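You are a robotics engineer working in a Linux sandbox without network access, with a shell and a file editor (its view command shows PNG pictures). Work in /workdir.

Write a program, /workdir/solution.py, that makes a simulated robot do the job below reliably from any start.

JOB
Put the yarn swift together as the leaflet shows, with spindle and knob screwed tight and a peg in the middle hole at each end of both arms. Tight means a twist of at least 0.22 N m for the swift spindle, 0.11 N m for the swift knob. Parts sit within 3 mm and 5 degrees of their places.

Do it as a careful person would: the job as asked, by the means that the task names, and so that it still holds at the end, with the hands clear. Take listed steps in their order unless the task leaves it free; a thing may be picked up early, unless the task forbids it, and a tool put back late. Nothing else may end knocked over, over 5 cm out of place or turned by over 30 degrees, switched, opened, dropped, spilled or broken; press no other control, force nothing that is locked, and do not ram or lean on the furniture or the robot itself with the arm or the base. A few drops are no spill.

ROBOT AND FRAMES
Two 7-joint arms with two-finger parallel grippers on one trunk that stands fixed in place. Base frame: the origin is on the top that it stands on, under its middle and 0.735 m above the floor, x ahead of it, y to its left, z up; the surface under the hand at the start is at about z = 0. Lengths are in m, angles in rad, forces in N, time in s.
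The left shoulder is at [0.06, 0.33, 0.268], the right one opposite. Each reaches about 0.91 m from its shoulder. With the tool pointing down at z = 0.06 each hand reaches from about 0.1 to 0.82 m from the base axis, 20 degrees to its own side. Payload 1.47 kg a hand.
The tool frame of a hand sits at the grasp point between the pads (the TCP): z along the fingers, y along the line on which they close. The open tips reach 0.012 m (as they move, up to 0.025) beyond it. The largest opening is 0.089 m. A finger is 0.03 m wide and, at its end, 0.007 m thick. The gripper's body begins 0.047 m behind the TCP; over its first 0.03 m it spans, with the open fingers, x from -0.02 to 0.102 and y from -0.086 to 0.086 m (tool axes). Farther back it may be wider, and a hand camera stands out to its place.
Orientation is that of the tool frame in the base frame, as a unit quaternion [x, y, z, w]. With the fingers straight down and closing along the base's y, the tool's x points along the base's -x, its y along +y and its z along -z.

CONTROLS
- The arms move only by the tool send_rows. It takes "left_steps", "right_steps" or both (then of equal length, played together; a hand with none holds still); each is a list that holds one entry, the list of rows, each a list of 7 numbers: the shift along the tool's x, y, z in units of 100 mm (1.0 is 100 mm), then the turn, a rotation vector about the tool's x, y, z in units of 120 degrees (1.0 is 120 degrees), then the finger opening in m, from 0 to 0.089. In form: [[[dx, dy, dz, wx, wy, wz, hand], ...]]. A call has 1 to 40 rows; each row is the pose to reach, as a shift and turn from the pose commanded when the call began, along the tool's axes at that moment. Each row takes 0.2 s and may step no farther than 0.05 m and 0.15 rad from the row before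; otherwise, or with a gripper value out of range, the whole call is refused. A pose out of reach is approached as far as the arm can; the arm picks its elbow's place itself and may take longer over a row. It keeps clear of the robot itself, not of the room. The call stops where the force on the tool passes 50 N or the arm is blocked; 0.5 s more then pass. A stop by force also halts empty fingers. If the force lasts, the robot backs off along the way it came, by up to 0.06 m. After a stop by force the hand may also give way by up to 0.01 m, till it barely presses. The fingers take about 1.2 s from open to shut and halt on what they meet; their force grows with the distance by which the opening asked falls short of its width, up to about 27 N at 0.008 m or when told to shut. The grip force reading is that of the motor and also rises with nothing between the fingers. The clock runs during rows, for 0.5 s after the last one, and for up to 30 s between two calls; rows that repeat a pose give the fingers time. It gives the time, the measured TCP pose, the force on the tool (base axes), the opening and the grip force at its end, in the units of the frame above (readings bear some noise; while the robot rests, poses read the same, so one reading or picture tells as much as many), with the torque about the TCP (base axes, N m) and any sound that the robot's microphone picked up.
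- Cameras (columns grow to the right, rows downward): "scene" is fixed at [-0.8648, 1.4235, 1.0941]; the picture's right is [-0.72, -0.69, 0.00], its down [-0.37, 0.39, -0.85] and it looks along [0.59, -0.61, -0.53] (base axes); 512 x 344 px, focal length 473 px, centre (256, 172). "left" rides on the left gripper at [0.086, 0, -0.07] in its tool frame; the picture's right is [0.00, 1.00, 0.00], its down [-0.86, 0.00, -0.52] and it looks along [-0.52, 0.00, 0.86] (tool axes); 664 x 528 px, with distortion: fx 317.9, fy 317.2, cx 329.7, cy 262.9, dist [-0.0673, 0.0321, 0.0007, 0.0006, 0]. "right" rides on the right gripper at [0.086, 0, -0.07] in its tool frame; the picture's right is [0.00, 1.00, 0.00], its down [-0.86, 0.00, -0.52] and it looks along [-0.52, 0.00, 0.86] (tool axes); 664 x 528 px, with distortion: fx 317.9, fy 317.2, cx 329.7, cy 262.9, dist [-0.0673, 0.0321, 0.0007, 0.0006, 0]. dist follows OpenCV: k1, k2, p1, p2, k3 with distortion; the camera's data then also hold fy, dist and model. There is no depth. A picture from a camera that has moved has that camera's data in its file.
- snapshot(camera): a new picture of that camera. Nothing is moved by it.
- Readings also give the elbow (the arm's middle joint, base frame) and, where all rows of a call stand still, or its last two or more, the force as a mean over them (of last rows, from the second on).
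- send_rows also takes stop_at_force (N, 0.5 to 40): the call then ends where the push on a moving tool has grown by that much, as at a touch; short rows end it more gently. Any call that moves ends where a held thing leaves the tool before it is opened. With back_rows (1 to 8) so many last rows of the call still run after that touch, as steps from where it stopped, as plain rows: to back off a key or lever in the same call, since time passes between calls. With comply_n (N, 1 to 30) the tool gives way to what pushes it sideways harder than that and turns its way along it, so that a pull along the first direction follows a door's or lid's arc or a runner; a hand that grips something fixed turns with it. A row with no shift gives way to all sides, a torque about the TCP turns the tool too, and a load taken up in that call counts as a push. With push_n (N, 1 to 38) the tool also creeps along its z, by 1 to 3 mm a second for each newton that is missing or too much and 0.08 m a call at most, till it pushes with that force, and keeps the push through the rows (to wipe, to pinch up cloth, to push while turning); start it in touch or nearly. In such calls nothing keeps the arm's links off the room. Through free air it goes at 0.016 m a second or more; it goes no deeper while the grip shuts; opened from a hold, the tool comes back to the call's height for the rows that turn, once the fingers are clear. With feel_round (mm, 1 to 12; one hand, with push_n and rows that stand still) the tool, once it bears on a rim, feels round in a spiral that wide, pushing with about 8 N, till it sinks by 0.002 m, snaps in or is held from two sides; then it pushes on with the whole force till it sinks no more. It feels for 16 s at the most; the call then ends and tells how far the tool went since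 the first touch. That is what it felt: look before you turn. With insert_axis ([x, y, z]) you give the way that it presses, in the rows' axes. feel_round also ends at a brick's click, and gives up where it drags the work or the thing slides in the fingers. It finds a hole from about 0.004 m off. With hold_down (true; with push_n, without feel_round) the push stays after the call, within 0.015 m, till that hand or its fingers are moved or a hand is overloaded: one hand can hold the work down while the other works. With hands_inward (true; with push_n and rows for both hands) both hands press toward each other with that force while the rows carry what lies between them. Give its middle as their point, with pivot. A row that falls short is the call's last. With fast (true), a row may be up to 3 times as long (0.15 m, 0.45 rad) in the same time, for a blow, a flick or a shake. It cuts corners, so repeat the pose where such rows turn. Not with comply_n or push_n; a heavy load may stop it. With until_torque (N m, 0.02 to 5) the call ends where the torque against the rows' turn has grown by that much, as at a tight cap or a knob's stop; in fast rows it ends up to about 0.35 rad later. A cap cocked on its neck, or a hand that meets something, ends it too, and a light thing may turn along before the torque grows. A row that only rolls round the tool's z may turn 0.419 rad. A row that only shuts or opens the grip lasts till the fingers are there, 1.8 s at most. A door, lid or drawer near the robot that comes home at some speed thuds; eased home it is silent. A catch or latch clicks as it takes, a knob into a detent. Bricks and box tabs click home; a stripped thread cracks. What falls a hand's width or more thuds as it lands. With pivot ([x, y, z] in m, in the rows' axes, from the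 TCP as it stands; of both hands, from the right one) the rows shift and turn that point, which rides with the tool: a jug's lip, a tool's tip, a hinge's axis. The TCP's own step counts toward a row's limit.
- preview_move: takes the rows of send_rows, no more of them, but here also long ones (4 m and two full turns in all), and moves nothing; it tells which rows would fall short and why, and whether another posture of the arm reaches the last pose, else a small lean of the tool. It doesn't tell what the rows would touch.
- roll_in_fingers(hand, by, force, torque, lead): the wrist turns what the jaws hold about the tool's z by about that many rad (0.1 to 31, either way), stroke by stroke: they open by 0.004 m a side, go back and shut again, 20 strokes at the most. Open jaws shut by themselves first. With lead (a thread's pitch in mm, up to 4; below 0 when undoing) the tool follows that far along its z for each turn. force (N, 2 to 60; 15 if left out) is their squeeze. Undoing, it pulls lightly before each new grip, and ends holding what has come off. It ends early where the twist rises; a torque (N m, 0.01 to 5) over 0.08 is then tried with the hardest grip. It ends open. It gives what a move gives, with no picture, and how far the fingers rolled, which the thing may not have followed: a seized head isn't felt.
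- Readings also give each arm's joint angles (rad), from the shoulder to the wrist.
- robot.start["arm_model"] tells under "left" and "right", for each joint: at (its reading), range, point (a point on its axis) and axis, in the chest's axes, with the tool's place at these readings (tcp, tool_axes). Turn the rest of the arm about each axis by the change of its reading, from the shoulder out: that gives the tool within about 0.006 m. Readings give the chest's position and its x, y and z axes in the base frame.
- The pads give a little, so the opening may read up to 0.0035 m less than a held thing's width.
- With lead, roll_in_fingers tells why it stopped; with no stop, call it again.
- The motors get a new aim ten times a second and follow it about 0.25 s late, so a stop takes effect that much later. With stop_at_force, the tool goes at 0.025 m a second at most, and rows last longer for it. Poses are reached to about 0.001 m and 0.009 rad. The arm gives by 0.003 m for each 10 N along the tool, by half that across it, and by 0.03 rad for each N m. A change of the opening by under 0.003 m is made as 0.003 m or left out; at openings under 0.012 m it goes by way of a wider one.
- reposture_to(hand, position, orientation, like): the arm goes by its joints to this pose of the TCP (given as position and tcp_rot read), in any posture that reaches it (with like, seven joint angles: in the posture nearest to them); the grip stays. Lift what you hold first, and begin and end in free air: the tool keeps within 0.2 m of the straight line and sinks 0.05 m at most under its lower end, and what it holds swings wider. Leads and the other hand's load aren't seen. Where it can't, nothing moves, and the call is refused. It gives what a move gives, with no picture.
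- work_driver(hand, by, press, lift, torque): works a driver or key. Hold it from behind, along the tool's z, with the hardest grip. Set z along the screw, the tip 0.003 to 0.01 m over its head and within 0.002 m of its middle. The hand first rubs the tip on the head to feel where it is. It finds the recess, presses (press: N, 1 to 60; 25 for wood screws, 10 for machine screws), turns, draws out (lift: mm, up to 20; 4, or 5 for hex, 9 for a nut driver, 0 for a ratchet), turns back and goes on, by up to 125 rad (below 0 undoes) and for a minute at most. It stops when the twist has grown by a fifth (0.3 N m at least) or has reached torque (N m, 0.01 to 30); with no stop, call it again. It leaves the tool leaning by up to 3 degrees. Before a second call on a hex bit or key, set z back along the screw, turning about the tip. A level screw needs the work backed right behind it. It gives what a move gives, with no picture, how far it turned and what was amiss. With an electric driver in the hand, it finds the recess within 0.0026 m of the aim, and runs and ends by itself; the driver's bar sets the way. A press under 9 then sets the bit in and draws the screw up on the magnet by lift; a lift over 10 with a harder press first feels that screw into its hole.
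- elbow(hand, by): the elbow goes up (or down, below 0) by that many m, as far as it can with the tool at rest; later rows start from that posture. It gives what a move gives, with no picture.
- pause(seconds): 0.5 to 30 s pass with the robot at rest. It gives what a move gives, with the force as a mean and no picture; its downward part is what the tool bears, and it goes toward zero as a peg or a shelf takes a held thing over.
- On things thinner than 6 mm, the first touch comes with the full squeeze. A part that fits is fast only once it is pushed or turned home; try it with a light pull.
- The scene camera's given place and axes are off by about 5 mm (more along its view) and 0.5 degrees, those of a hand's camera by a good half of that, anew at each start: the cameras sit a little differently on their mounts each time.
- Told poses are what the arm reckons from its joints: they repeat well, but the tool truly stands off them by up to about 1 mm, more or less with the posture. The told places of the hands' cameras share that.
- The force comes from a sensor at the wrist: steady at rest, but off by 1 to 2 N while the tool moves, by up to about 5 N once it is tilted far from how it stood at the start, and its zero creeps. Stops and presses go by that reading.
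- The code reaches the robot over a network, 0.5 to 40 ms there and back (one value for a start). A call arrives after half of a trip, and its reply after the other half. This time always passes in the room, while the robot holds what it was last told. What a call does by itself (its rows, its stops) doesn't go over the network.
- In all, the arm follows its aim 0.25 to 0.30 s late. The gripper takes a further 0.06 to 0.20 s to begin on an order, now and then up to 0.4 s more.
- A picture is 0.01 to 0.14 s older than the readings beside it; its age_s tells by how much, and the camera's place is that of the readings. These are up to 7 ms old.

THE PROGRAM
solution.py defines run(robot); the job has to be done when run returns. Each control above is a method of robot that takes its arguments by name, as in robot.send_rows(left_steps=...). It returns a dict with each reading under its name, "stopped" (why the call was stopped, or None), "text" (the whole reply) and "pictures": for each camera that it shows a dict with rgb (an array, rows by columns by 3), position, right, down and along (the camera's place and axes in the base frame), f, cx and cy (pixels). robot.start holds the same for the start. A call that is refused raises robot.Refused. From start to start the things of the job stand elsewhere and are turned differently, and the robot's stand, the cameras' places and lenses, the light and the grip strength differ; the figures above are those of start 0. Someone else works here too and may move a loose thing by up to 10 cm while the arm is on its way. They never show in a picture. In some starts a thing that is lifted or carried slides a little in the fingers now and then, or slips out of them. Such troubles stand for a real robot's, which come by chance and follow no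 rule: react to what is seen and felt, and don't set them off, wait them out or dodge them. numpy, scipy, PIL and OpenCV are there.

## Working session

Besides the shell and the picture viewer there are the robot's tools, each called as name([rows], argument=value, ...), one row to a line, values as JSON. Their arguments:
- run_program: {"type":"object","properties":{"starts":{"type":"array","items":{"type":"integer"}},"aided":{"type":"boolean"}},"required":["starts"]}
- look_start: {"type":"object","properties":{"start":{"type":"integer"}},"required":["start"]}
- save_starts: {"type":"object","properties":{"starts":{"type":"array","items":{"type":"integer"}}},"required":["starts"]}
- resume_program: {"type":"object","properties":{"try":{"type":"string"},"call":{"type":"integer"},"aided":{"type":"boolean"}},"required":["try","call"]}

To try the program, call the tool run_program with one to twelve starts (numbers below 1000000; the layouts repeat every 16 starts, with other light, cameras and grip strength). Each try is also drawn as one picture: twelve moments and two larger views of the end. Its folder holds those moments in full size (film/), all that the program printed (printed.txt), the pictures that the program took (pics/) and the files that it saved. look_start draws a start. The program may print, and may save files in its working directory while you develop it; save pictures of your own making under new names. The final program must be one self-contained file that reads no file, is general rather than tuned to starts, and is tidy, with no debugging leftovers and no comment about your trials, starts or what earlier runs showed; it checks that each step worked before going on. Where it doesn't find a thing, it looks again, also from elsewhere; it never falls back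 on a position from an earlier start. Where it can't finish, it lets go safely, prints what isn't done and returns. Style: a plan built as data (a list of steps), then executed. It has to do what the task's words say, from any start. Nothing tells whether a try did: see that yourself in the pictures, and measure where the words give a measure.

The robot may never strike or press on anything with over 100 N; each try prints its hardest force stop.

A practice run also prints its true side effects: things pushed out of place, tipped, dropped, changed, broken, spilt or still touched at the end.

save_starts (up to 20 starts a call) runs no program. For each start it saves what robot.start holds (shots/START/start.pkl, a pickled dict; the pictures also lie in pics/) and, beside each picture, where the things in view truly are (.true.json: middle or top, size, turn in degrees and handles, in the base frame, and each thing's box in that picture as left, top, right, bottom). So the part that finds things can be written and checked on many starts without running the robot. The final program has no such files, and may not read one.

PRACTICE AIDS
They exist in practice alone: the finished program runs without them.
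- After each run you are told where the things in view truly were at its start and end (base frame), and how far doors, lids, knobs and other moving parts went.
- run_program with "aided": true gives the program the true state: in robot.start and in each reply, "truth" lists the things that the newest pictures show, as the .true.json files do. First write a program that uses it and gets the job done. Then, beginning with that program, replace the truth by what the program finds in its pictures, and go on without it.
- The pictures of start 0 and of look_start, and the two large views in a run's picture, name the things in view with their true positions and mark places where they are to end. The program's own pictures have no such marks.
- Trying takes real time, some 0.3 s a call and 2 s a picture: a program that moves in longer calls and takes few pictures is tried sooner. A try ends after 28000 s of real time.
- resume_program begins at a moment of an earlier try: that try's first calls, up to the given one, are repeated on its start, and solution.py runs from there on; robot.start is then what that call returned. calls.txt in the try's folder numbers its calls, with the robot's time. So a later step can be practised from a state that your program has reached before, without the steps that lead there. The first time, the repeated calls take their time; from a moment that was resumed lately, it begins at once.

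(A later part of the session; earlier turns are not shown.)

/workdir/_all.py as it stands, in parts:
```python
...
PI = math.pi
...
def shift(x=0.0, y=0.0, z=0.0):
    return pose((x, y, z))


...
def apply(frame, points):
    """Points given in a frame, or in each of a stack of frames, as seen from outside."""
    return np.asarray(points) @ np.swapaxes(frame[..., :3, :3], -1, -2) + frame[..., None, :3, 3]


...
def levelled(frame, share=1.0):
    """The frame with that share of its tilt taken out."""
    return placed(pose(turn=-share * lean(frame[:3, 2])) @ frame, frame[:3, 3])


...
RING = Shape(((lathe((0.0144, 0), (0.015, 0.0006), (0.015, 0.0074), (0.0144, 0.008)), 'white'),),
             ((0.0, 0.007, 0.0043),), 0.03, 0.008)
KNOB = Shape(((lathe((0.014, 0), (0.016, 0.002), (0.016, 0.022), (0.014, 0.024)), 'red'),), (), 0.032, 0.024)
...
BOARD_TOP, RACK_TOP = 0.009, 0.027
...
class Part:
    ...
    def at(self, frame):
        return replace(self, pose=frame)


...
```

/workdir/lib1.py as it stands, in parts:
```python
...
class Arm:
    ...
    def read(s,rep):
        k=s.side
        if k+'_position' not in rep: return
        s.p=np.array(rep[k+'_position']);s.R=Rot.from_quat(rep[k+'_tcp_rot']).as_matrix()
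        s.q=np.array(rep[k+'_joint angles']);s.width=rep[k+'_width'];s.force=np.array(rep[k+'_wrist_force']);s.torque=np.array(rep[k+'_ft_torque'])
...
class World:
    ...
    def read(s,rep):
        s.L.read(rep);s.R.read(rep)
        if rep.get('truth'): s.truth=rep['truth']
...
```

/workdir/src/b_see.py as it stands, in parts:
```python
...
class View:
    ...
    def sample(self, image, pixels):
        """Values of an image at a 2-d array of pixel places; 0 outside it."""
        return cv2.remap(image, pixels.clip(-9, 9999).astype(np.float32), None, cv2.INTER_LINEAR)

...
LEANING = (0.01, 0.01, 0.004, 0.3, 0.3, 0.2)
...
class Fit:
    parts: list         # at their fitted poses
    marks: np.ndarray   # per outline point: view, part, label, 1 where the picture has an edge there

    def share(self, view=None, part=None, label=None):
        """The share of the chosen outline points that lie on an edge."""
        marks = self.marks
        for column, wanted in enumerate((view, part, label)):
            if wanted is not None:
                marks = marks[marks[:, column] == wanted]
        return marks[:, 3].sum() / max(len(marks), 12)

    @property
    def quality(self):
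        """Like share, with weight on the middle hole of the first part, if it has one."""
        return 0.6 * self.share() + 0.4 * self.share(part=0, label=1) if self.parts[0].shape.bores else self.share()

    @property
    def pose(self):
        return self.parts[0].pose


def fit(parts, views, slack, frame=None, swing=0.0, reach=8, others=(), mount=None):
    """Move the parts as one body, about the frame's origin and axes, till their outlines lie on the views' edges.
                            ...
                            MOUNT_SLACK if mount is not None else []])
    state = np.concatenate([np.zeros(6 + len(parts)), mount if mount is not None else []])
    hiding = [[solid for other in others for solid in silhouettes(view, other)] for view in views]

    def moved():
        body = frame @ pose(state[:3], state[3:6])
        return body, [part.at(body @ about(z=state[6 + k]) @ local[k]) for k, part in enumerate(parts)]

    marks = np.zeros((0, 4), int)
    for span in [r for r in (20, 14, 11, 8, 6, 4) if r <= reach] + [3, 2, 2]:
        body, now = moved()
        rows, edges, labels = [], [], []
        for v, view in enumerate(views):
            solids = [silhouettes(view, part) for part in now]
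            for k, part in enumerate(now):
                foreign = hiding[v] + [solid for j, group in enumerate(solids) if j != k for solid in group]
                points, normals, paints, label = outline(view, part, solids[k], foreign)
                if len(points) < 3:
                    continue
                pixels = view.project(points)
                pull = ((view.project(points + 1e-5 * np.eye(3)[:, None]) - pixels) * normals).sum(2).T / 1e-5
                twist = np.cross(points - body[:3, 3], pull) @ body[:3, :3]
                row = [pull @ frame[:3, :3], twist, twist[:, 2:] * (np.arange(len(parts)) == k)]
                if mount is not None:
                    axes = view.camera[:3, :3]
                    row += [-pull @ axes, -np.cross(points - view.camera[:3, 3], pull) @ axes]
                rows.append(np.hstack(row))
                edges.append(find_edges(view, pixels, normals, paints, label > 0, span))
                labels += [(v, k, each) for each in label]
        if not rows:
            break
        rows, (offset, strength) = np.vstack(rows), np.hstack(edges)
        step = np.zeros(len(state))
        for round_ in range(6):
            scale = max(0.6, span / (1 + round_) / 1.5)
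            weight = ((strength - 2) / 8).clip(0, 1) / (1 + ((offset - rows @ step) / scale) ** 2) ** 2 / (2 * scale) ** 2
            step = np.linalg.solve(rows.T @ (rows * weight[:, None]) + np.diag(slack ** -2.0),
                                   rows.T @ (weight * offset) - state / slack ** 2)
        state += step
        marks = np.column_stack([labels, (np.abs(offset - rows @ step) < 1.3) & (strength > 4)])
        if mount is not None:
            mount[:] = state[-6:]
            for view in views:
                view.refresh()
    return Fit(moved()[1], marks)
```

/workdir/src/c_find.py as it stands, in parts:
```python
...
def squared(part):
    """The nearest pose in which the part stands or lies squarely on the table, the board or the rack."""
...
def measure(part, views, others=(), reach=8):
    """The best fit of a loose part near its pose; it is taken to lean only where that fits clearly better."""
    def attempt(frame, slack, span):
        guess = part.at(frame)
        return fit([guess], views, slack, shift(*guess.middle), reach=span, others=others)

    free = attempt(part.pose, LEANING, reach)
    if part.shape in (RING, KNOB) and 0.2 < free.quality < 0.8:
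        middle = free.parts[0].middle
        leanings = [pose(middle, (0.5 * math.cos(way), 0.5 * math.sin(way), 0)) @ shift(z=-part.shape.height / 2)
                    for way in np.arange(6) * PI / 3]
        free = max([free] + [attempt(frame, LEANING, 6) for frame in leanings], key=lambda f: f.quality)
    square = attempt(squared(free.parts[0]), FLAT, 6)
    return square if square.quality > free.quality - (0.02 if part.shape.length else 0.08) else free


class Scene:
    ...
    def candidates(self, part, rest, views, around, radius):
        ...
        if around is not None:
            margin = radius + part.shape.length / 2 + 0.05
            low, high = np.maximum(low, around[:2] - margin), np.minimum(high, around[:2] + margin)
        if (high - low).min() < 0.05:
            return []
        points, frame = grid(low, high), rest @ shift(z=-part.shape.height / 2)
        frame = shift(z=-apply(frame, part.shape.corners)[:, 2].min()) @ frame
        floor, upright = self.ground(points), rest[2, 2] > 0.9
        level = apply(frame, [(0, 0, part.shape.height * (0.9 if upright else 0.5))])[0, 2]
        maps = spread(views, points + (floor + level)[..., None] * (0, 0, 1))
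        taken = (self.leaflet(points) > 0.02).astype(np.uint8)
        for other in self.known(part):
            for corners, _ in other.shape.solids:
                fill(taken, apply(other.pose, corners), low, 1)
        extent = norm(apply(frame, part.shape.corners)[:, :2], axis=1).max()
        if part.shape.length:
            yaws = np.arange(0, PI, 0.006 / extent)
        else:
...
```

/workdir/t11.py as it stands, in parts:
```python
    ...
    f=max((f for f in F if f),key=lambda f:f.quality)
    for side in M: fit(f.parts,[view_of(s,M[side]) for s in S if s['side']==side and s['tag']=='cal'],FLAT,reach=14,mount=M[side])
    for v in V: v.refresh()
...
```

View /workdir/pics/a.png

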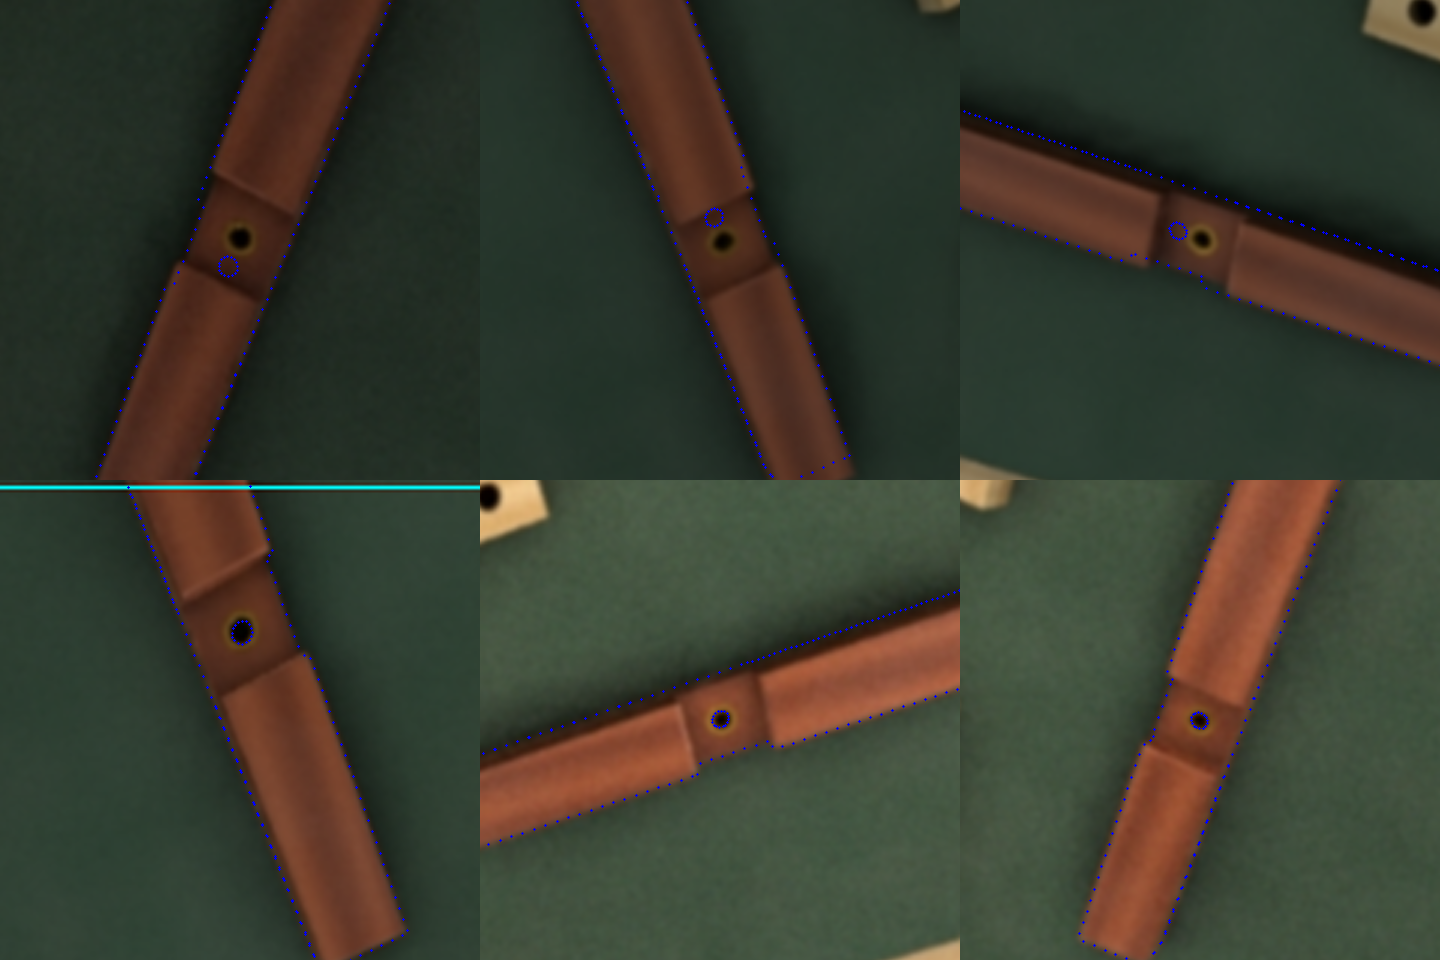

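```bash
cd /workdir && python3 - <<'EOF'
s=open('src/b_see.py').read()
s=s.replace('''    marks: np.ndarray   # per outline point: view, part, label, 1 where the picture has an edge there
''','''    marks: np.ndarray   # per outline point: view, part, label, whether on an edge, whether red just inside
''')
s=s.replace('''        """Like share, with weight on the middle hole of the first part, if it has one."""
        return 0.6 * self.share() + 0.4 * self.share(part=0, label=1) if self.parts[0].shape.bores else self.share()
''','''        """From 0 to 1: how well the first part fits, by its edges, its middle hole and its colour."""
        shape, own = self.parts[0].shape, self.marks[self.marks[:, 1] == 0]
        edges = self.share(part=0)
        red = own[:, 4].sum() / max(len(own), 1)
        plausible = red > 0.3 if shape.solids[0][1] == 'red' else red < 0.6
        return (0.6 * edges + 0.4 * self.share(part=0, label=1) if shape.bores else edges) * (1 if plausible else 0.5)
''')
s=s.replace("marks = np.zeros((0, 4), int)","marks = np.zeros((0, 5), int)")
s=s.replace("rows, edges, labels = [], [], []","rows, edges, labels, reds = [], [], [], []")
s=s.replace('''                labels += [(v, k, each) for each in label]
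''','''                labels += [(v, k, each) for each in label]
                inside = view.sample(view.image, (pixels - 4 * normals)[None])[0] + 3
                reds += list(inside[:, 0] > 1.35 * inside[:, 1])
''')
s=s.replace("(strength > 4)])","(strength > 4), reds])")
open('src/b_see.py','w').write(s)
s=open('src/c_find.py').read()
a=s.index("    free = attempt(part.pose, LEANING, reach)");b=s.index("    square = attempt(")
s=s[:a]+'''    free, retries = attempt(part.pose, LEANING, reach), []
    if 0.2 < free.quality < 0.8 and part.shape.length:
        retries = [squared(free.parts[0]) @ shift(x) for x in (-0.016, -0.008, 0.008, 0.016)]
    elif 0.2 < free.quality < 0.8 and part.shape in (RING, KNOB):
        retries = [pose(free.parts[0].middle, (0.55 * math.cos(way), 0.55 * math.sin(way), 0))
                   @ shift(z=-part.shape.height / 2) for way in np.arange(6) * PI / 3]
    free = max([free] + [attempt(frame, LEANING, 6) for frame in retries], key=lambda each: each.quality)
'''+s[b:]
s=s.replace('''        level = apply(frame, [(0, 0, part.shape.height * (0.9 if upright else 0.5))])[0, 2]
''','''        feature = part.shape.bores[-1][1] if part.shape.bores else 0.8 * part.shape.height
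        level = apply(frame, [(0, 0, feature if upright else part.shape.height / 2)])[0, 2]
''')
open('src/c_find.py','w').write(s)
s=open('t11.py').read()
s=s.replace("for side in M: fit(f.parts,","for side in M: fit([lf.at(shift(z=BOARD_TOP-f.pose[2,3])@levelled(f.pose))],")
open('t11.py','w').write(s)
EOF
python3 t11.py 010_start0 010_start9 009_start15 010_start12 010_start3
```

```text
010_start0 board [0.2889 0.1995 0.0001] [-90.0585   0.102    0.0206] 1.0s
  single [(1.0, array([0.288 , 0.2025])), (0.98, array([0.2908, 0.2011]))] 6.6s
  lower foot  q 0.98 [0.6 0.6 3.1] tilt 2/0 2.9s
  upper foot  q 0.97 [-0.2  1.   1.4] tilt 1/1 3.2s
  lower arm   q 0.92 [-0.6  1.   0.1] tilt 0/0 3.8s
  upper arm   q 0.99 [-0.6  0.6  0.9] tilt 3/180 4.0s
  peg 0       q 0.71 [-0.4  0.7 -0.2] tilt 0/0 0.7s
  peg 1       NONE
  peg 2       NONE
  peg 3       NONE
  spindle     q 0.85 [-1.9  1.2  0.1] tilt 90/90 3.0s
  knob        q 1.00 [-0.3  1.  -0. ] tilt 0/0 0.6s
  ring 1      q 0.91 [0.3 2.3 3. ] tilt 3/0 0.7s
  ring 2      q 0.89 [0.1 2.7 3.8] tilt 3/0 0.8s
  block       q 0.78 [0.1987 0.4521 0.0091] 0.8s
  board [0.2892 0.201  0.    ] [-89.9602   0.0624   0.0448]
010_start9 board [ 0.3432  0.1016 -0.0004] [-90.2886  -0.1494   0.0236] 0.7s
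  single [(0.97, array([0.3446, 0.101 ])), (0.99, array([0.3456, 0.0984])), (1.0, array([0.3438, 0.0952])), (0.85, array([0.3394, 0.0984])), (0.97, array([0.3416, 0.0995])), (1.0, array([0.3415, 0.1001]))] 6.3s
  lower foot  q 0.99 [0.7 0.2 0.2] tilt 0/0 3.0s
  upper foot  q 0.98 [ 0.4 -0.4  1. ] tilt 0/1 3.3s
  lower arm   q 0.99 [0.2 0.1 0.7] tilt 0/0 4.8s
  upper arm   q 0.99 [1.  0.8 0.2] tilt 0/180 4.0s
  peg 0       q 0.91 [ 1.1  0.3 -0.3] tilt 0/0 0.6s
  peg 1       q 0.84 [ 0.9  0.8 -0.3] tilt 0/0 0.7s
  peg 2       q 0.81 [ 1.   0.6 -0.3] tilt 0/0 0.7s
  peg 3       q 0.90 [ 1.   0.5 -0.3] tilt 0/0 0.7s
  spindle     q 0.91 [ 0.5 -0.   0.1] tilt 90/90 2.2s
  knob        q 0.99 [ 1.   0.1 -0. ] tilt 0/0 0.8s
  ring 1      q 0.94 [-0.8 -0.8  0.1] tilt 0/0 1.2s
  ring 2      q 0.58 [-0.7 -4.3 -7.4] tilt 35/39 1.4s
  block       q 0.83 [0.2514 0.3503 0.0104] 1.2s
  board [ 0.3408  0.0999 -0.0001] [-89.9126   0.0034  -0.1243]
009_start15 board [ 0.3386 -0.0515  0.0002] [-90.3684   0.0247  -0.0971] 0.8s
  single [(0.99, array([ 0.3375, -0.0554])), (0.99, array([ 0.3397, -0.0512])), (1.0, array([ 0.343, -0.05 ])), (0.93, array([ 0.3331, -0.0488])), (0.95, array([ 0.3378, -0.0546])), (1.0, array([ 0.3417, -0.0546]))] 10.5s
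  lower foot  q 0.71 [-1.4  0.4  1.7] tilt 2/0 3.6s
  upper foot  q 0.99 [-0.7 -1.   0.4] tilt 0/0 5.4s
  lower arm   q 0.95 [-0.7 -0.6 -0.3] tilt 0/0 4.8s
  upper arm   q 0.60 [-3.1  1.1 -0. ] tilt 0/180 4.2s
  peg 0       q 0.63 [-1.7  2.4 -0.2] tilt 0/0 0.6s
  peg 1       q 0.55 [-2.5  2.5 -0.3] tilt 0/0 0.8s
  peg 2       NONE
  peg 3       NONE
  spindle     q 0.69 [-0.4 -0.2 -0. ] tilt 90/90 2.0s
  knob        NONE
  ring 1      q 0.91 [-1.5 -0.3  0. ] tilt 0/0 0.8s
  ring 2      q 0.91 [-0.8 -1.2  0.1] tilt 0/0 0.7s
  block       q 0.96 [0.4545 0.3033 0.0089] 1.2s
  board [ 0.3396 -0.0518  0.0002] [-90.0586   0.0713  -0.1008]
010_start12 board [ 0.3409 -0.1523 -0.0002] [-89.8972   0.1872  -0.0321] 0.8s
  single [(0.61, array([ 0.2272, -0.0601])), (0.97, array([ 0.3348, -0.1562])), (0.99, array([ 0.2098, -0.0422])), (0.84, array([ 0.212 , -0.0393])), (0.88, array([ 0.3379, -0.156 ])), (1.0, array([ 0.3402, -0.153 ])), (0.98, array([ 0.3424, -0.1517]))] 6.8s
  lower foot  q 0.93 [ 0.4 -0.6  0.2] tilt 0/0 3.6s
  upper foot  q 0.91 [-1.9  0.3 -4. ] tilt 2/1 3.4s
  lower arm   q 0.94 [-2.8 -2.1  2.9] tilt 1/0 4.5s
  upper arm   q 1.00 [ 0.4 -0.9 -0. ] tilt 0/180 4.3s
  peg 0       NONE
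  peg 1       NONE
  peg 2       NONE
  peg 3       NONE
  spindle     q 0.75 [-1.7 -0.8  2.6] tilt 89/90 2.2s
  knob        q 1.00 [ 0.9 -0.6 -1.5] tilt 34/27 0.8s
  ring 1      q 0.75 [ 0.6 -1.2  5. ] tilt 0/18 1.2s
  ring 2      q 0.71 [-0.6 -1.   3.8] tilt 18/0 1.0s
  block       q 0.96 [ 0.4554 -0.2865  0.0089] 1.7s
  board [ 0.3404 -0.1504 -0.0003] [-89.9746  -0.0451  -0.0381]
010_start3 board [ 0.3374 -0.0497  0.0003] [-89.8649  -0.2669  -0.0501] 0.9s
  single [(0.81, array([ 0.3355, -0.0578])), (0.87, array([ 0.3367, -0.0491])), (0.98, array([ 0.338 , -0.0471])), (0.88, array([ 0.3357, -0.0426])), (0.92, array([ 0.3364, -0.0499])), (0.99, array([ 0.3385, -0.052 ]))] 7.2s
  lower foot  q 0.97 [ 0.5 -0.1  0.1] tilt 0/0 3.5s
  upper foot  q 0.97 [-0.2 -1.   0.6] tilt 3/1 3.2s
  lower arm   q 0.96 [-0.3 -0.9 -0.2] tilt 0/0 4.3s
  upper arm   q 1.00 [ 0.5 -0.   0.2] tilt 0/180 3.4s
  peg 0       q 0.74 [ 0.5 -0.2 -0.3] tilt 0/0 0.5s
  peg 1       q 0.76 [ 0.5  0.1 -0.3] tilt 0/0 0.5s
  peg 2       q 0.75 [ 0.4  0.  -0.3] tilt 0/0 0.6s
  peg 3       NONE
  spindle     q 0.86 [ 0.1  0.5 -0. ] tilt 90/90 2.0s
  knob        q 0.89 [ 1.2 -0.7 -0.1] tilt 0/0 0.5s
  ring 1      q 0.94 [-0.4 -1.2  0.1] tilt 0/0 0.7s
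  ring 2      NONE
  block       q 0.95 [ 0.4556 -0.4043  0.0089] 1.2s
  board [ 0.3404 -0.051  -0.0004] [-89.9411   0.0393  -0.0511]
```

```bash
cd /workdir; ls; ls src runs; wc -l src/*.py; cat src/a_geom.py
```

```text
_all.py
build.py
dev.py
e1.py
e2.py
e3.py
e4.py
e5.py
e6.py
e7.py
e8.py
lib0.py
lib1.py
mont.py
parts1.py
pics
runs
shots
solution.py
src
start0
t1.py
t10.py
t11.py
t12.py
t2.py
t3.py
t4.py
t5.py
t6.py
t7.py
t8.py
t9.py
tab.py
vis1.py
runs:
002_start0
003_start0
004_start15
005_start8
006_start8
007_start8
008_start8
009_start0
009_start15
010_start0
010_start12
010_start3
010_start9
011_start8
012_start8
013_start8

src:
a_geom.py
b_see.py
c_find.py
  180 src/a_geom.py
  232 src/b_see.py
  178 src/c_find.py
  590 total
"""Put the yarn swift together.

The hand cameras find the parts and measure them by fitting their known outlines to the pictures.
Grasps and paths are checked against a height map of what was seen, and every fit is made by feel.
PLAN, at the end of the file, lists the steps; run() carries them out.  Units: m, rad, N, N m.
"""
import itertools
import math
from dataclasses import dataclass, replace

import cv2
import numpy as np
from scipy.spatial.transform import Rotation

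PI = math.pi
inv = np.linalg.inv
norm = np.linalg.norm


class Setback(Exception):
    """Something did not go as meant; the message tells what was seen or felt."""


# ---------------------------------------------------------------- poses (4 x 4 matrices)

def pose(place=(0, 0, 0), turn=(0, 0, 0)):
    result = np.eye(4)
    result[:3, :3] = cv2.Rodrigues(np.array(turn, float))[0]
    result[:3, 3] = place
    return result


def shift(x=0.0, y=0.0, z=0.0):
    return pose((x, y, z))


def about(x=0.0, y=0.0, z=0.0):
    return pose(turn=(x, y, z))


def apply(frame, points):
    """Points given in a frame, or in each of a stack of frames, as seen from outside."""
    return np.asarray(points) @ np.swapaxes(frame[..., :3, :3], -1, -2) + frame[..., None, :3, 3]


def placed(frame, place):
    return shift(*(place - frame[:3, 3])) @ frame


def turn_of(frame):
    return Rotation.from_matrix(frame[:3, :3]).as_rotvec()


def apart(a, b):
    """Distance and angle between two poses."""
    return norm(a[:3, 3] - b[:3, 3]), norm(turn_of(inv(a) @ b))


def wrap(angle, period=2 * PI):
    return (angle + period / 2) % period - period / 2


def heading(vector):
    return math.atan2(vector[1], vector[0])


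def lean(axis):
    """The shortest turn that takes the vertical to this axis."""
    pivot = np.array([-axis[1], axis[0], 0.0])
    size = norm(pivot)
    return pivot / size * math.atan2(size, axis[2]) if size > 1e-9 else np.array([PI * (axis[2] < 0), 0, 0])


def tilt(frame):
    return norm(lean(frame[:3, 2]))


def levelled(frame, share=1.0):
    """The frame with that share of its tilt taken out."""
    return placed(pose(turn=-share * lean(frame[:3, 2])) @ frame, frame[:3, 3])


DOWN = about(y=PI)


def tool(yaw, pitch=0.0):
    """The tool pointing down; a negative pitch leans the wrist toward the camera's side."""
    return about(z=yaw) @ about(y=pitch) @ DOWN


def line(start, end, step=0.045, turn_step=0.135):
    """Poses along the straight way from one pose to another."""
    way, turn = end[:3, 3] - start[:3, 3], turn_of(inv(start) @ end)
    count = max(1, math.ceil(norm(way) / step), math.ceil(norm(turn) / turn_step))
    return [shift(*way * k / count) @ start @ about(*turn * k / count) for k in range(1, count + 1)]


# ---------------------------------------------------------------- the parts

# A paint is two colour directions; going into a thing, the colour grows along one of them.
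PAINTS = {
    'red': ((1.0, -1.2, 0.0), (1.0, -1.2, 0.0)),
    'pale': ((0.4, 0.9, -0.6), (0.4, 0.9, -0.6)),
    'white': ((0.0, 0.1, 0.9), (-0.8, 0.0, 0.8)),
    'steel': ((0.0, 0.2, 0.6), (-0.8, 0.0, 0.6)),
    'green': ((-0.9, 0.4, 0.0), (-0.9, 0.4, 0.0)),
    'bore': ((-0.4, -0.4, -0.2), (-0.4, -0.4, -0.2)),
}


def box(xs, ys, zs):
    return np.array(list(itertools.product(xs, ys, zs)), float)


def circle(radius, z, x=0.0, count=36):
    angles = np.arange(count) * 2 * PI / count
    return np.column_stack([x + radius * np.cos(angles), radius * np.sin(angles), np.full(count, z)])


def lathe(*profile):
    return np.vstack([circle(radius, z) for radius, z in profile])


@dataclass(frozen=True, eq=False)
class Shape:
    """A part, upright as in the finished swift, with its origin in the middle of the face it sits on."""
    solids: tuple           # convex pieces: (corners, paint)
    bores: tuple = ()       # holes seen from above: (x, z, radius), the middle one first
    width: float = 0.0      # between the fingers
    height: float = 0.0     # of the piece that is gripped
    length: float = 0.0     # of a bar, along x; 0 for a round part
    notch_up: bool = False

    @property
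    def corners(self):
        return np.vstack([corners for corners, _ in self.solids])


def bar(length, width, height, paint, notch_up, bore, peg_holes=()):
    sides, gap = (-width / 2, width / 2), width / 2 + 0.0004
    solids = [box((end * gap, end * length / 2), sides, (0, height)) for end in (-1, 1)]
    solids.append(box((-length / 2, length / 2), sides, (0, height / 2) if notch_up else (height / 2, height)))
    bores = [(0.0, height / 2 if notch_up else height, bore)]
    bores += [(end * x, height, 0.005) for end in (-1, 1) for x in peg_holes]
    return Shape(tuple((solid, paint) for solid in solids), tuple(bores), width, height, length, notch_up)


PEG_HOLES = (0.11, 0.145, 0.18)
LOWER_FOOT = bar(0.24, 0.032, 0.022, 'red', True, 0.0035)
UPPER_FOOT = bar(0.24, 0.032, 0.022, 'red', False, 0.0043)
LOWER_ARM = bar(0.4, 0.028, 0.018, 'pale', True, 0.0043, PEG_HOLES)
UPPER_ARM = bar(0.4, 0.028, 0.018, 'pale', False, 0.0043, PEG_HOLES)
RING = Shape(((lathe((0.0144, 0), (0.015, 0.0006), (0.015, 0.0074), (0.0144, 0.008)), 'white'),),
             ((0.0, 0.007, 0.0043),), 0.03, 0.008)
KNOB = Shape(((lathe((0.014, 0), (0.016, 0.002), (0.016, 0.022), (0.014, 0.024)), 'red'),), (), 0.032, 0.024)
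SPINDLE = Shape(((lathe((0.0157, 0), (0.017, 0.0013), (0.017, 0.0231), (0.0157, 0.0244)), 'red'),
                 (lathe((0.0022, -0.0165), (0.0032, -0.0155), (0.0032, 0)), 'steel'),
                 (lathe((0.0034, 0.0244), (0.0034, 0.068), (0.0024, 0.069)), 'steel')), (), 0.034, 0.0244)
PEG = Shape(((lathe((0.0088, 0), (0.0073, 0.078)), 'red'),
             (lathe((0.0073, 0.076), (0.01, 0.079), (0.01, 0.082), (0.0082, 0.0855)), 'red'),
             (lathe((0.0038, -0.016), (0.0047, -0.015), (0.0047, 0)), 'red')), (), 0.016, 0.085)
BOARD_TOP, RACK_TOP = 0.009, 0.027
BOARD = Shape(((box((-0.46, 0.46), (-0.15, 0.15), (0, BOARD_TOP)), 'green'),), (), 0.3, BOARD_TOP, 0.92)
BLOCK = Shape(((box((-0.015, 0.015), (-0.015, 0.015), (0, 0.019)), 'pale'),), ((0.0, 0.019, 0.0045),),
              0.03, 0.019, 0.03)


@dataclass(eq=False)
class Part:
    name: str
    shape: Shape
    pose: np.ndarray = None     # None while it is not known
    mounted: bool = False

    @property
    def middle(self):
        return apply(self.pose, [(0, 0, self.shape.height / 2)])[0]

    def at(self, frame):
        return replace(self, pose=frame)
```

```bash
cd /workdir; cat src/b_see.py
```

```text
# ---------------------------------------------------------------- pictures

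SHOULDERS = {'left': np.array([0.06, 0.33, 0.268]), 'right': np.array([0.06, -0.33, 0.268])}
COLUMNS = [(*shoulder[:2], 0.064) for shoulder in SHOULDERS.values()] + [(0.03, 0.0, 0.05)]   # x, y, radius


def finger_reach(opening):
    """How far the finger tips stand beyond the TCP."""
    return float(np.interp(opening, (0.03, 0.04, 0.05, 0.07, 0.089), (0.025, 0.024, 0.0229, 0.0186, 0.0121)))


def finger_boxes(opening):
    """The fingers and their links in the tool's frame, as (xs, ys, zs)."""
    inner, tip = opening / 2, finger_reach(opening)
    pieces = ((0.015, 0.007, 0.0, 0.02), (0.015, 0.013, 0.018, 0.04), (0.018, 0.024, 0.036, 0.06),
              (0.018, 0.045, 0.055, 0.085))
    return [((-wide, wide), (side * inner, side * (inner + thick)), (tip - end, tip - start))
            for side in (-1, 1) for wide, thick, start, end in pieces]


class View:
    """A picture of a hand camera.  mount is that camera's correction: a shift and a turn in its own axes."""

    def __init__(self, picture, mount, tcp, opening):
        self.image = cv2.GaussianBlur(picture['rgb'].astype(np.float32), (0, 0), 0.7)
        axes = np.column_stack([picture['right'], picture['down'], picture['along']])
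        self.told = pose(picture['position'], Rotation.from_matrix(axes).as_rotvec())
        self.focal = np.array([picture['f'], picture.get('fy', picture['f'])])
        self.centre = np.array([picture['cx'], picture['cy']])
        self.distortion = picture.get('dist', (0, 0, 0, 0, 0))
        self.mount, self.tcp, self.opening = mount, tcp, opening
        self.refresh()

    def refresh(self):
        """Take up the present correction, and mask what the gripper hides."""
        self.camera = self.told @ pose(self.mount[:3], self.mount[3:])
        self.free = np.ones(self.image.shape[:2], np.uint8)
        for piece in finger_boxes(self.opening):
            self.paint(self.free, apply(self.tcp, box(*piece)), 0)
        self.free[-50:] = 0
        self.free = cv2.erode(self.free, np.ones((5, 5), np.uint8), borderValue=0)

    def paint(self, image, corners, value):
        if self.depth(corners).min() > 0.005:
            cv2.fillConvexPoly(image, cv2.convexHull(self.project(corners).round().astype(np.int32)), value)

    def depth(self, points):
        return (points - self.camera[:3, 3]) @ self.camera[:3, 2]

    def rays(self, points):
        local = (points - self.camera[:3, 3]) @ self.camera[:3, :3]
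        return local[..., :2] / np.maximum(local[..., 2:], 0.005)

    def project(self, points):
        k1, k2, p1, p2, k3 = self.distortion
        x, y = np.moveaxis(self.rays(points), -1, 0)
        r = np.minimum(x * x + y * y, 2.5)
        gain = 1 + r * (k1 + r * (k2 + r * k3))
        bent = [x * gain + 2 * p1 * x * y + p2 * (r + 2 * x * x), y * gain + 2 * p2 * x * y + p1 * (r + 2 * y * y)]
        return np.stack(bent, -1) * self.focal + self.centre

    def sample(self, image, pixels):
        """Values of an image at a 2-d array of pixel places; 0 outside it."""
        return cv2.remap(image, pixels.clip(-9, 9999).astype(np.float32), None, cv2.INTER_LINEAR)

    def shows(self, pixels):
        return self.sample(self.free, pixels) > 0


# ---------------------------------------------------------------- fitting outlines

FLAT = (0.01, 0.01, 0.0003, 0.002, 0.002, 0.2)      # how far a pose may be off: x, y, z and turns about them
LEANING = (0.01, 0.01, 0.004, 0.3, 0.3, 0.2)
MOUNT_SLACK = (0.003, 0.003, 0.005, 0.006, 0.006, 0.006)


class Silhouette:
    """The outline of a convex solid in a view."""

    def __init__(self, view, corners, paint):
        rays = view.rays(corners)
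        order = cv2.convexHull((rays * 1000).astype(np.float32), returnPoints=False).ravel()
        sides = np.roll(rays[order], -1, 0) - rays[order]
        self.corners, self.paint, self.top = corners[order], paint, corners[:, 2].max()
        self.depths = np.maximum(view.depth(self.corners), 0.005)
        self.lengths = norm(sides, axis=1) + 1e-12
        self.normals = np.column_stack([sides[:, 1], -sides[:, 0]]) / self.lengths[:, None]
        self.offsets = (rays[order] * self.normals).sum(1)

    def points(self, spacing):
        """Points of the solid, evenly spread along the outline, and its outward normals there."""
        ends = np.concatenate([[0], np.cumsum(np.minimum(self.lengths, 3))])
        along = np.arange(spacing / 2, ends[-1], spacing)
        side = np.searchsorted(ends, along) - 1
        following = (side + 1) % len(self.corners)
        share = (along - ends[side]) / np.diff(ends)[side]
        near, far = (1 - share) / self.depths[side], share / self.depths[following]
        share = (far / (near + far))[:, None]
        return self.corners[side] * (1 - share) + self.corners[following] * share, self.normals[side]

    def covers(self, rays):
        return (rays @ self.normals.T - self.offsets).max(1) < 0


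def silhouettes(view, part):
    return [Silhouette(view, apply(part.pose, corners), paint) for corners, paint in part.shape.solids]


def outline(view, part, own, foreign):
    """Where a part should show edges: points, outward normals, paints and labels (0: a solid, k: the kth bore)."""
    pixel = 1 / view.focal[0]
    pieces = [(*solid.points(4 * pixel), solid.paint, 0, [s for s in own if s is not solid] + foreign)
              for solid in own]
    for label, (x, z, radius) in enumerate(part.shape.bores, 1):
        rim = Silhouette(view, apply(part.pose, circle(radius, z, x)), 'bore')
        pieces.append((*rim.points(rim.lengths.sum() / 16), 'bore', label, foreign))
    found = []
    for points, normals, paint, label, covers in pieces:
        if len(points):
            keep = view.shows(view.project(points)[None])[0] & (view.depth(points) > 0.02)
            outside = view.rays(points) + 1.5 * pixel * normals
            for cover in covers:
                keep &= ~(cover.covers(outside) & ((cover.paint == paint) | (cover.top > points[:, 2] + 0.001)))
            count = keep.sum()
            found.append((points[keep], normals[keep], np.tile(PAINTS[paint], (count, 1, 1)), np.full(count, label)))
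    return [np.concatenate(column) for column in zip(*found)]


def find_edges(view, pixels, normals, paints, bores, reach):
    """Offset and strength of the likeliest edge along each normal, within reach pixels."""
    steps = np.arange(-reach - 2, reach + 2.01, 0.5)
    lines = pixels[:, None] + steps[None, :, None] * normals[:, None]
    across = (normals[:, ::-1] * (-1, 1))[:, None]
    colour = sum(view.sample(view.image, lines + k * across) for k in (-1.2, 0, 1.2)) / 3
    slope = np.einsum('nsc,npc->nsp', colour[:, :-2] - colour[:, 2:], paints).max(2)
    free = view.shows(lines)
    peak = free[:, :-2] & free[:, 2:] & (slope >= np.roll(slope, 1, 1)) & (slope > np.roll(slope, -1, 1))
    peak[:, [0, -1]] = False
    index, steps = np.arange(1, len(steps) - 1), steps[1:-1]
    inner, outer = (colour[:, (index + k).clip(0, len(index) + 1)] + 4 for k in (-3, 3))
    light_in, light_out = inner.sum(2, keepdims=True), outer.sum(2, keepdims=True)
    change = norm(inner / light_in - outer / light_out, axis=2) + 0.08 * np.abs(np.log(light_in / light_out))[..., 0]
    score = np.where(bores[:, None], slope, change * np.sqrt((slope / 12).clip(0, 1)))
    best = (score * peak * np.exp(-0.6 * (steps / reach) ** 2)).argmax(1).clip(1, len(steps) - 2)
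    rows = np.arange(len(best))
    before, at, after = (slope[rows, best + k] for k in (-1, 0, 1))
    offset = steps[best] + (0.25 * (before - after) / np.minimum(before - 2 * at + after, -1e-6)).clip(-0.3, 0.3)
    return offset, at * peak[rows, best]


@dataclass
class Fit:
    parts: list         # at their fitted poses
    marks: np.ndarray   # per outline point: view, part, label, whether on an edge, whether red just inside

    def share(self, view=None, part=None, label=None):
        """The share of the chosen outline points that lie on an edge."""
        marks = self.marks
        for column, wanted in enumerate((view, part, label)):
            if wanted is not None:
                marks = marks[marks[:, column] == wanted]
        return marks[:, 3].sum() / max(len(marks), 12)

    @property
    def quality(self):
        """From 0 to 1: how well the first part fits, by its edges, its middle hole and its colour."""
        shape, own = self.parts[0].shape, self.marks[self.marks[:, 1] == 0]
        edges = self.share(part=0)
        red = own[:, 4].sum() / max(len(own), 1)
        plausible = red > 0.3 if shape.solids[0][1] == 'red' else red < 0.6
        return (0.6 * edges + 0.4 * self.share(part=0, label=1) if shape.bores else edges) * (1 if plausible else 0.5)

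    @property
    def pose(self):
        return self.parts[0].pose


def fit(parts, views, slack, frame=None, swing=0.0, reach=8, others=(), mount=None):
    """Move the parts as one body, about the frame's origin and axes, till their outlines lie on the views' edges.

    Bars may also swing singly about the frame's z.  Others only hide things.  A given mount is fitted as well.
    """
    frame = parts[0].pose if frame is None else frame
    local = [inv(frame) @ part.pose for part in parts]
    slack = np.concatenate([slack, [max(swing * bool(part.shape.length), 1e-7) for part in parts],
                            MOUNT_SLACK if mount is not None else []])
    state = np.concatenate([np.zeros(6 + len(parts)), mount if mount is not None else []])
    hiding = [[solid for other in others for solid in silhouettes(view, other)] for view in views]

    def moved():
        body = frame @ pose(state[:3], state[3:6])
        return body, [part.at(body @ about(z=state[6 + k]) @ local[k]) for k, part in enumerate(parts)]

    marks = np.zeros((0, 5), int)
    for span in [r for r in (20, 14, 11, 8, 6, 4) if r <= reach] + [3, 2, 2]:
        body, now = moved()
        rows, edges, labels, reds = [], [], [], []
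        for v, view in enumerate(views):
            solids = [silhouettes(view, part) for part in now]
            for k, part in enumerate(now):
                foreign = hiding[v] + [solid for j, group in enumerate(solids) if j != k for solid in group]
                points, normals, paints, label = outline(view, part, solids[k], foreign)
                if len(points) < 3:
                    continue
                pixels = view.project(points)
                pull = ((view.project(points + 1e-5 * np.eye(3)[:, None]) - pixels) * normals).sum(2).T / 1e-5
                twist = np.cross(points - body[:3, 3], pull) @ body[:3, :3]
                row = [pull @ frame[:3, :3], twist, twist[:, 2:] * (np.arange(len(parts)) == k)]
                if mount is not None:
                    axes = view.camera[:3, :3]
                    row += [-pull @ axes, -np.cross(points - view.camera[:3, 3], pull) @ axes]
                rows.append(np.hstack(row))
                edges.append(find_edges(view, pixels, normals, paints, label > 0, span))
                labels += [(v, k, each) for each in label]
                inside = view.sample(view.image, (pixels - 4 * normals)[None])[0] + 3
                reds += list(inside[:, 0] > 1.35 * inside[:, 1])
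        if not rows:
            break
        rows, (offset, strength) = np.vstack(rows), np.hstack(edges)
        step = np.zeros(len(state))
        for round_ in range(6):
            scale = max(0.6, span / (1 + round_) / 1.5)
            weight = ((strength - 2) / 8).clip(0, 1) / (1 + ((offset - rows @ step) / scale) ** 2) ** 2 / (2 * scale) ** 2
            step = np.linalg.solve(rows.T @ (rows * weight[:, None]) + np.diag(slack ** -2.0),
                                   rows.T @ (weight * offset) - state / slack ** 2)
        state += step
        marks = np.column_stack([labels, (np.abs(offset - rows @ step) < 1.3) & (strength > 4), reds])
        if mount is not None:
            mount[:] = state[-6:]
            for view in views:
                view.refresh()
    return Fit(moved()[1], marks)
```

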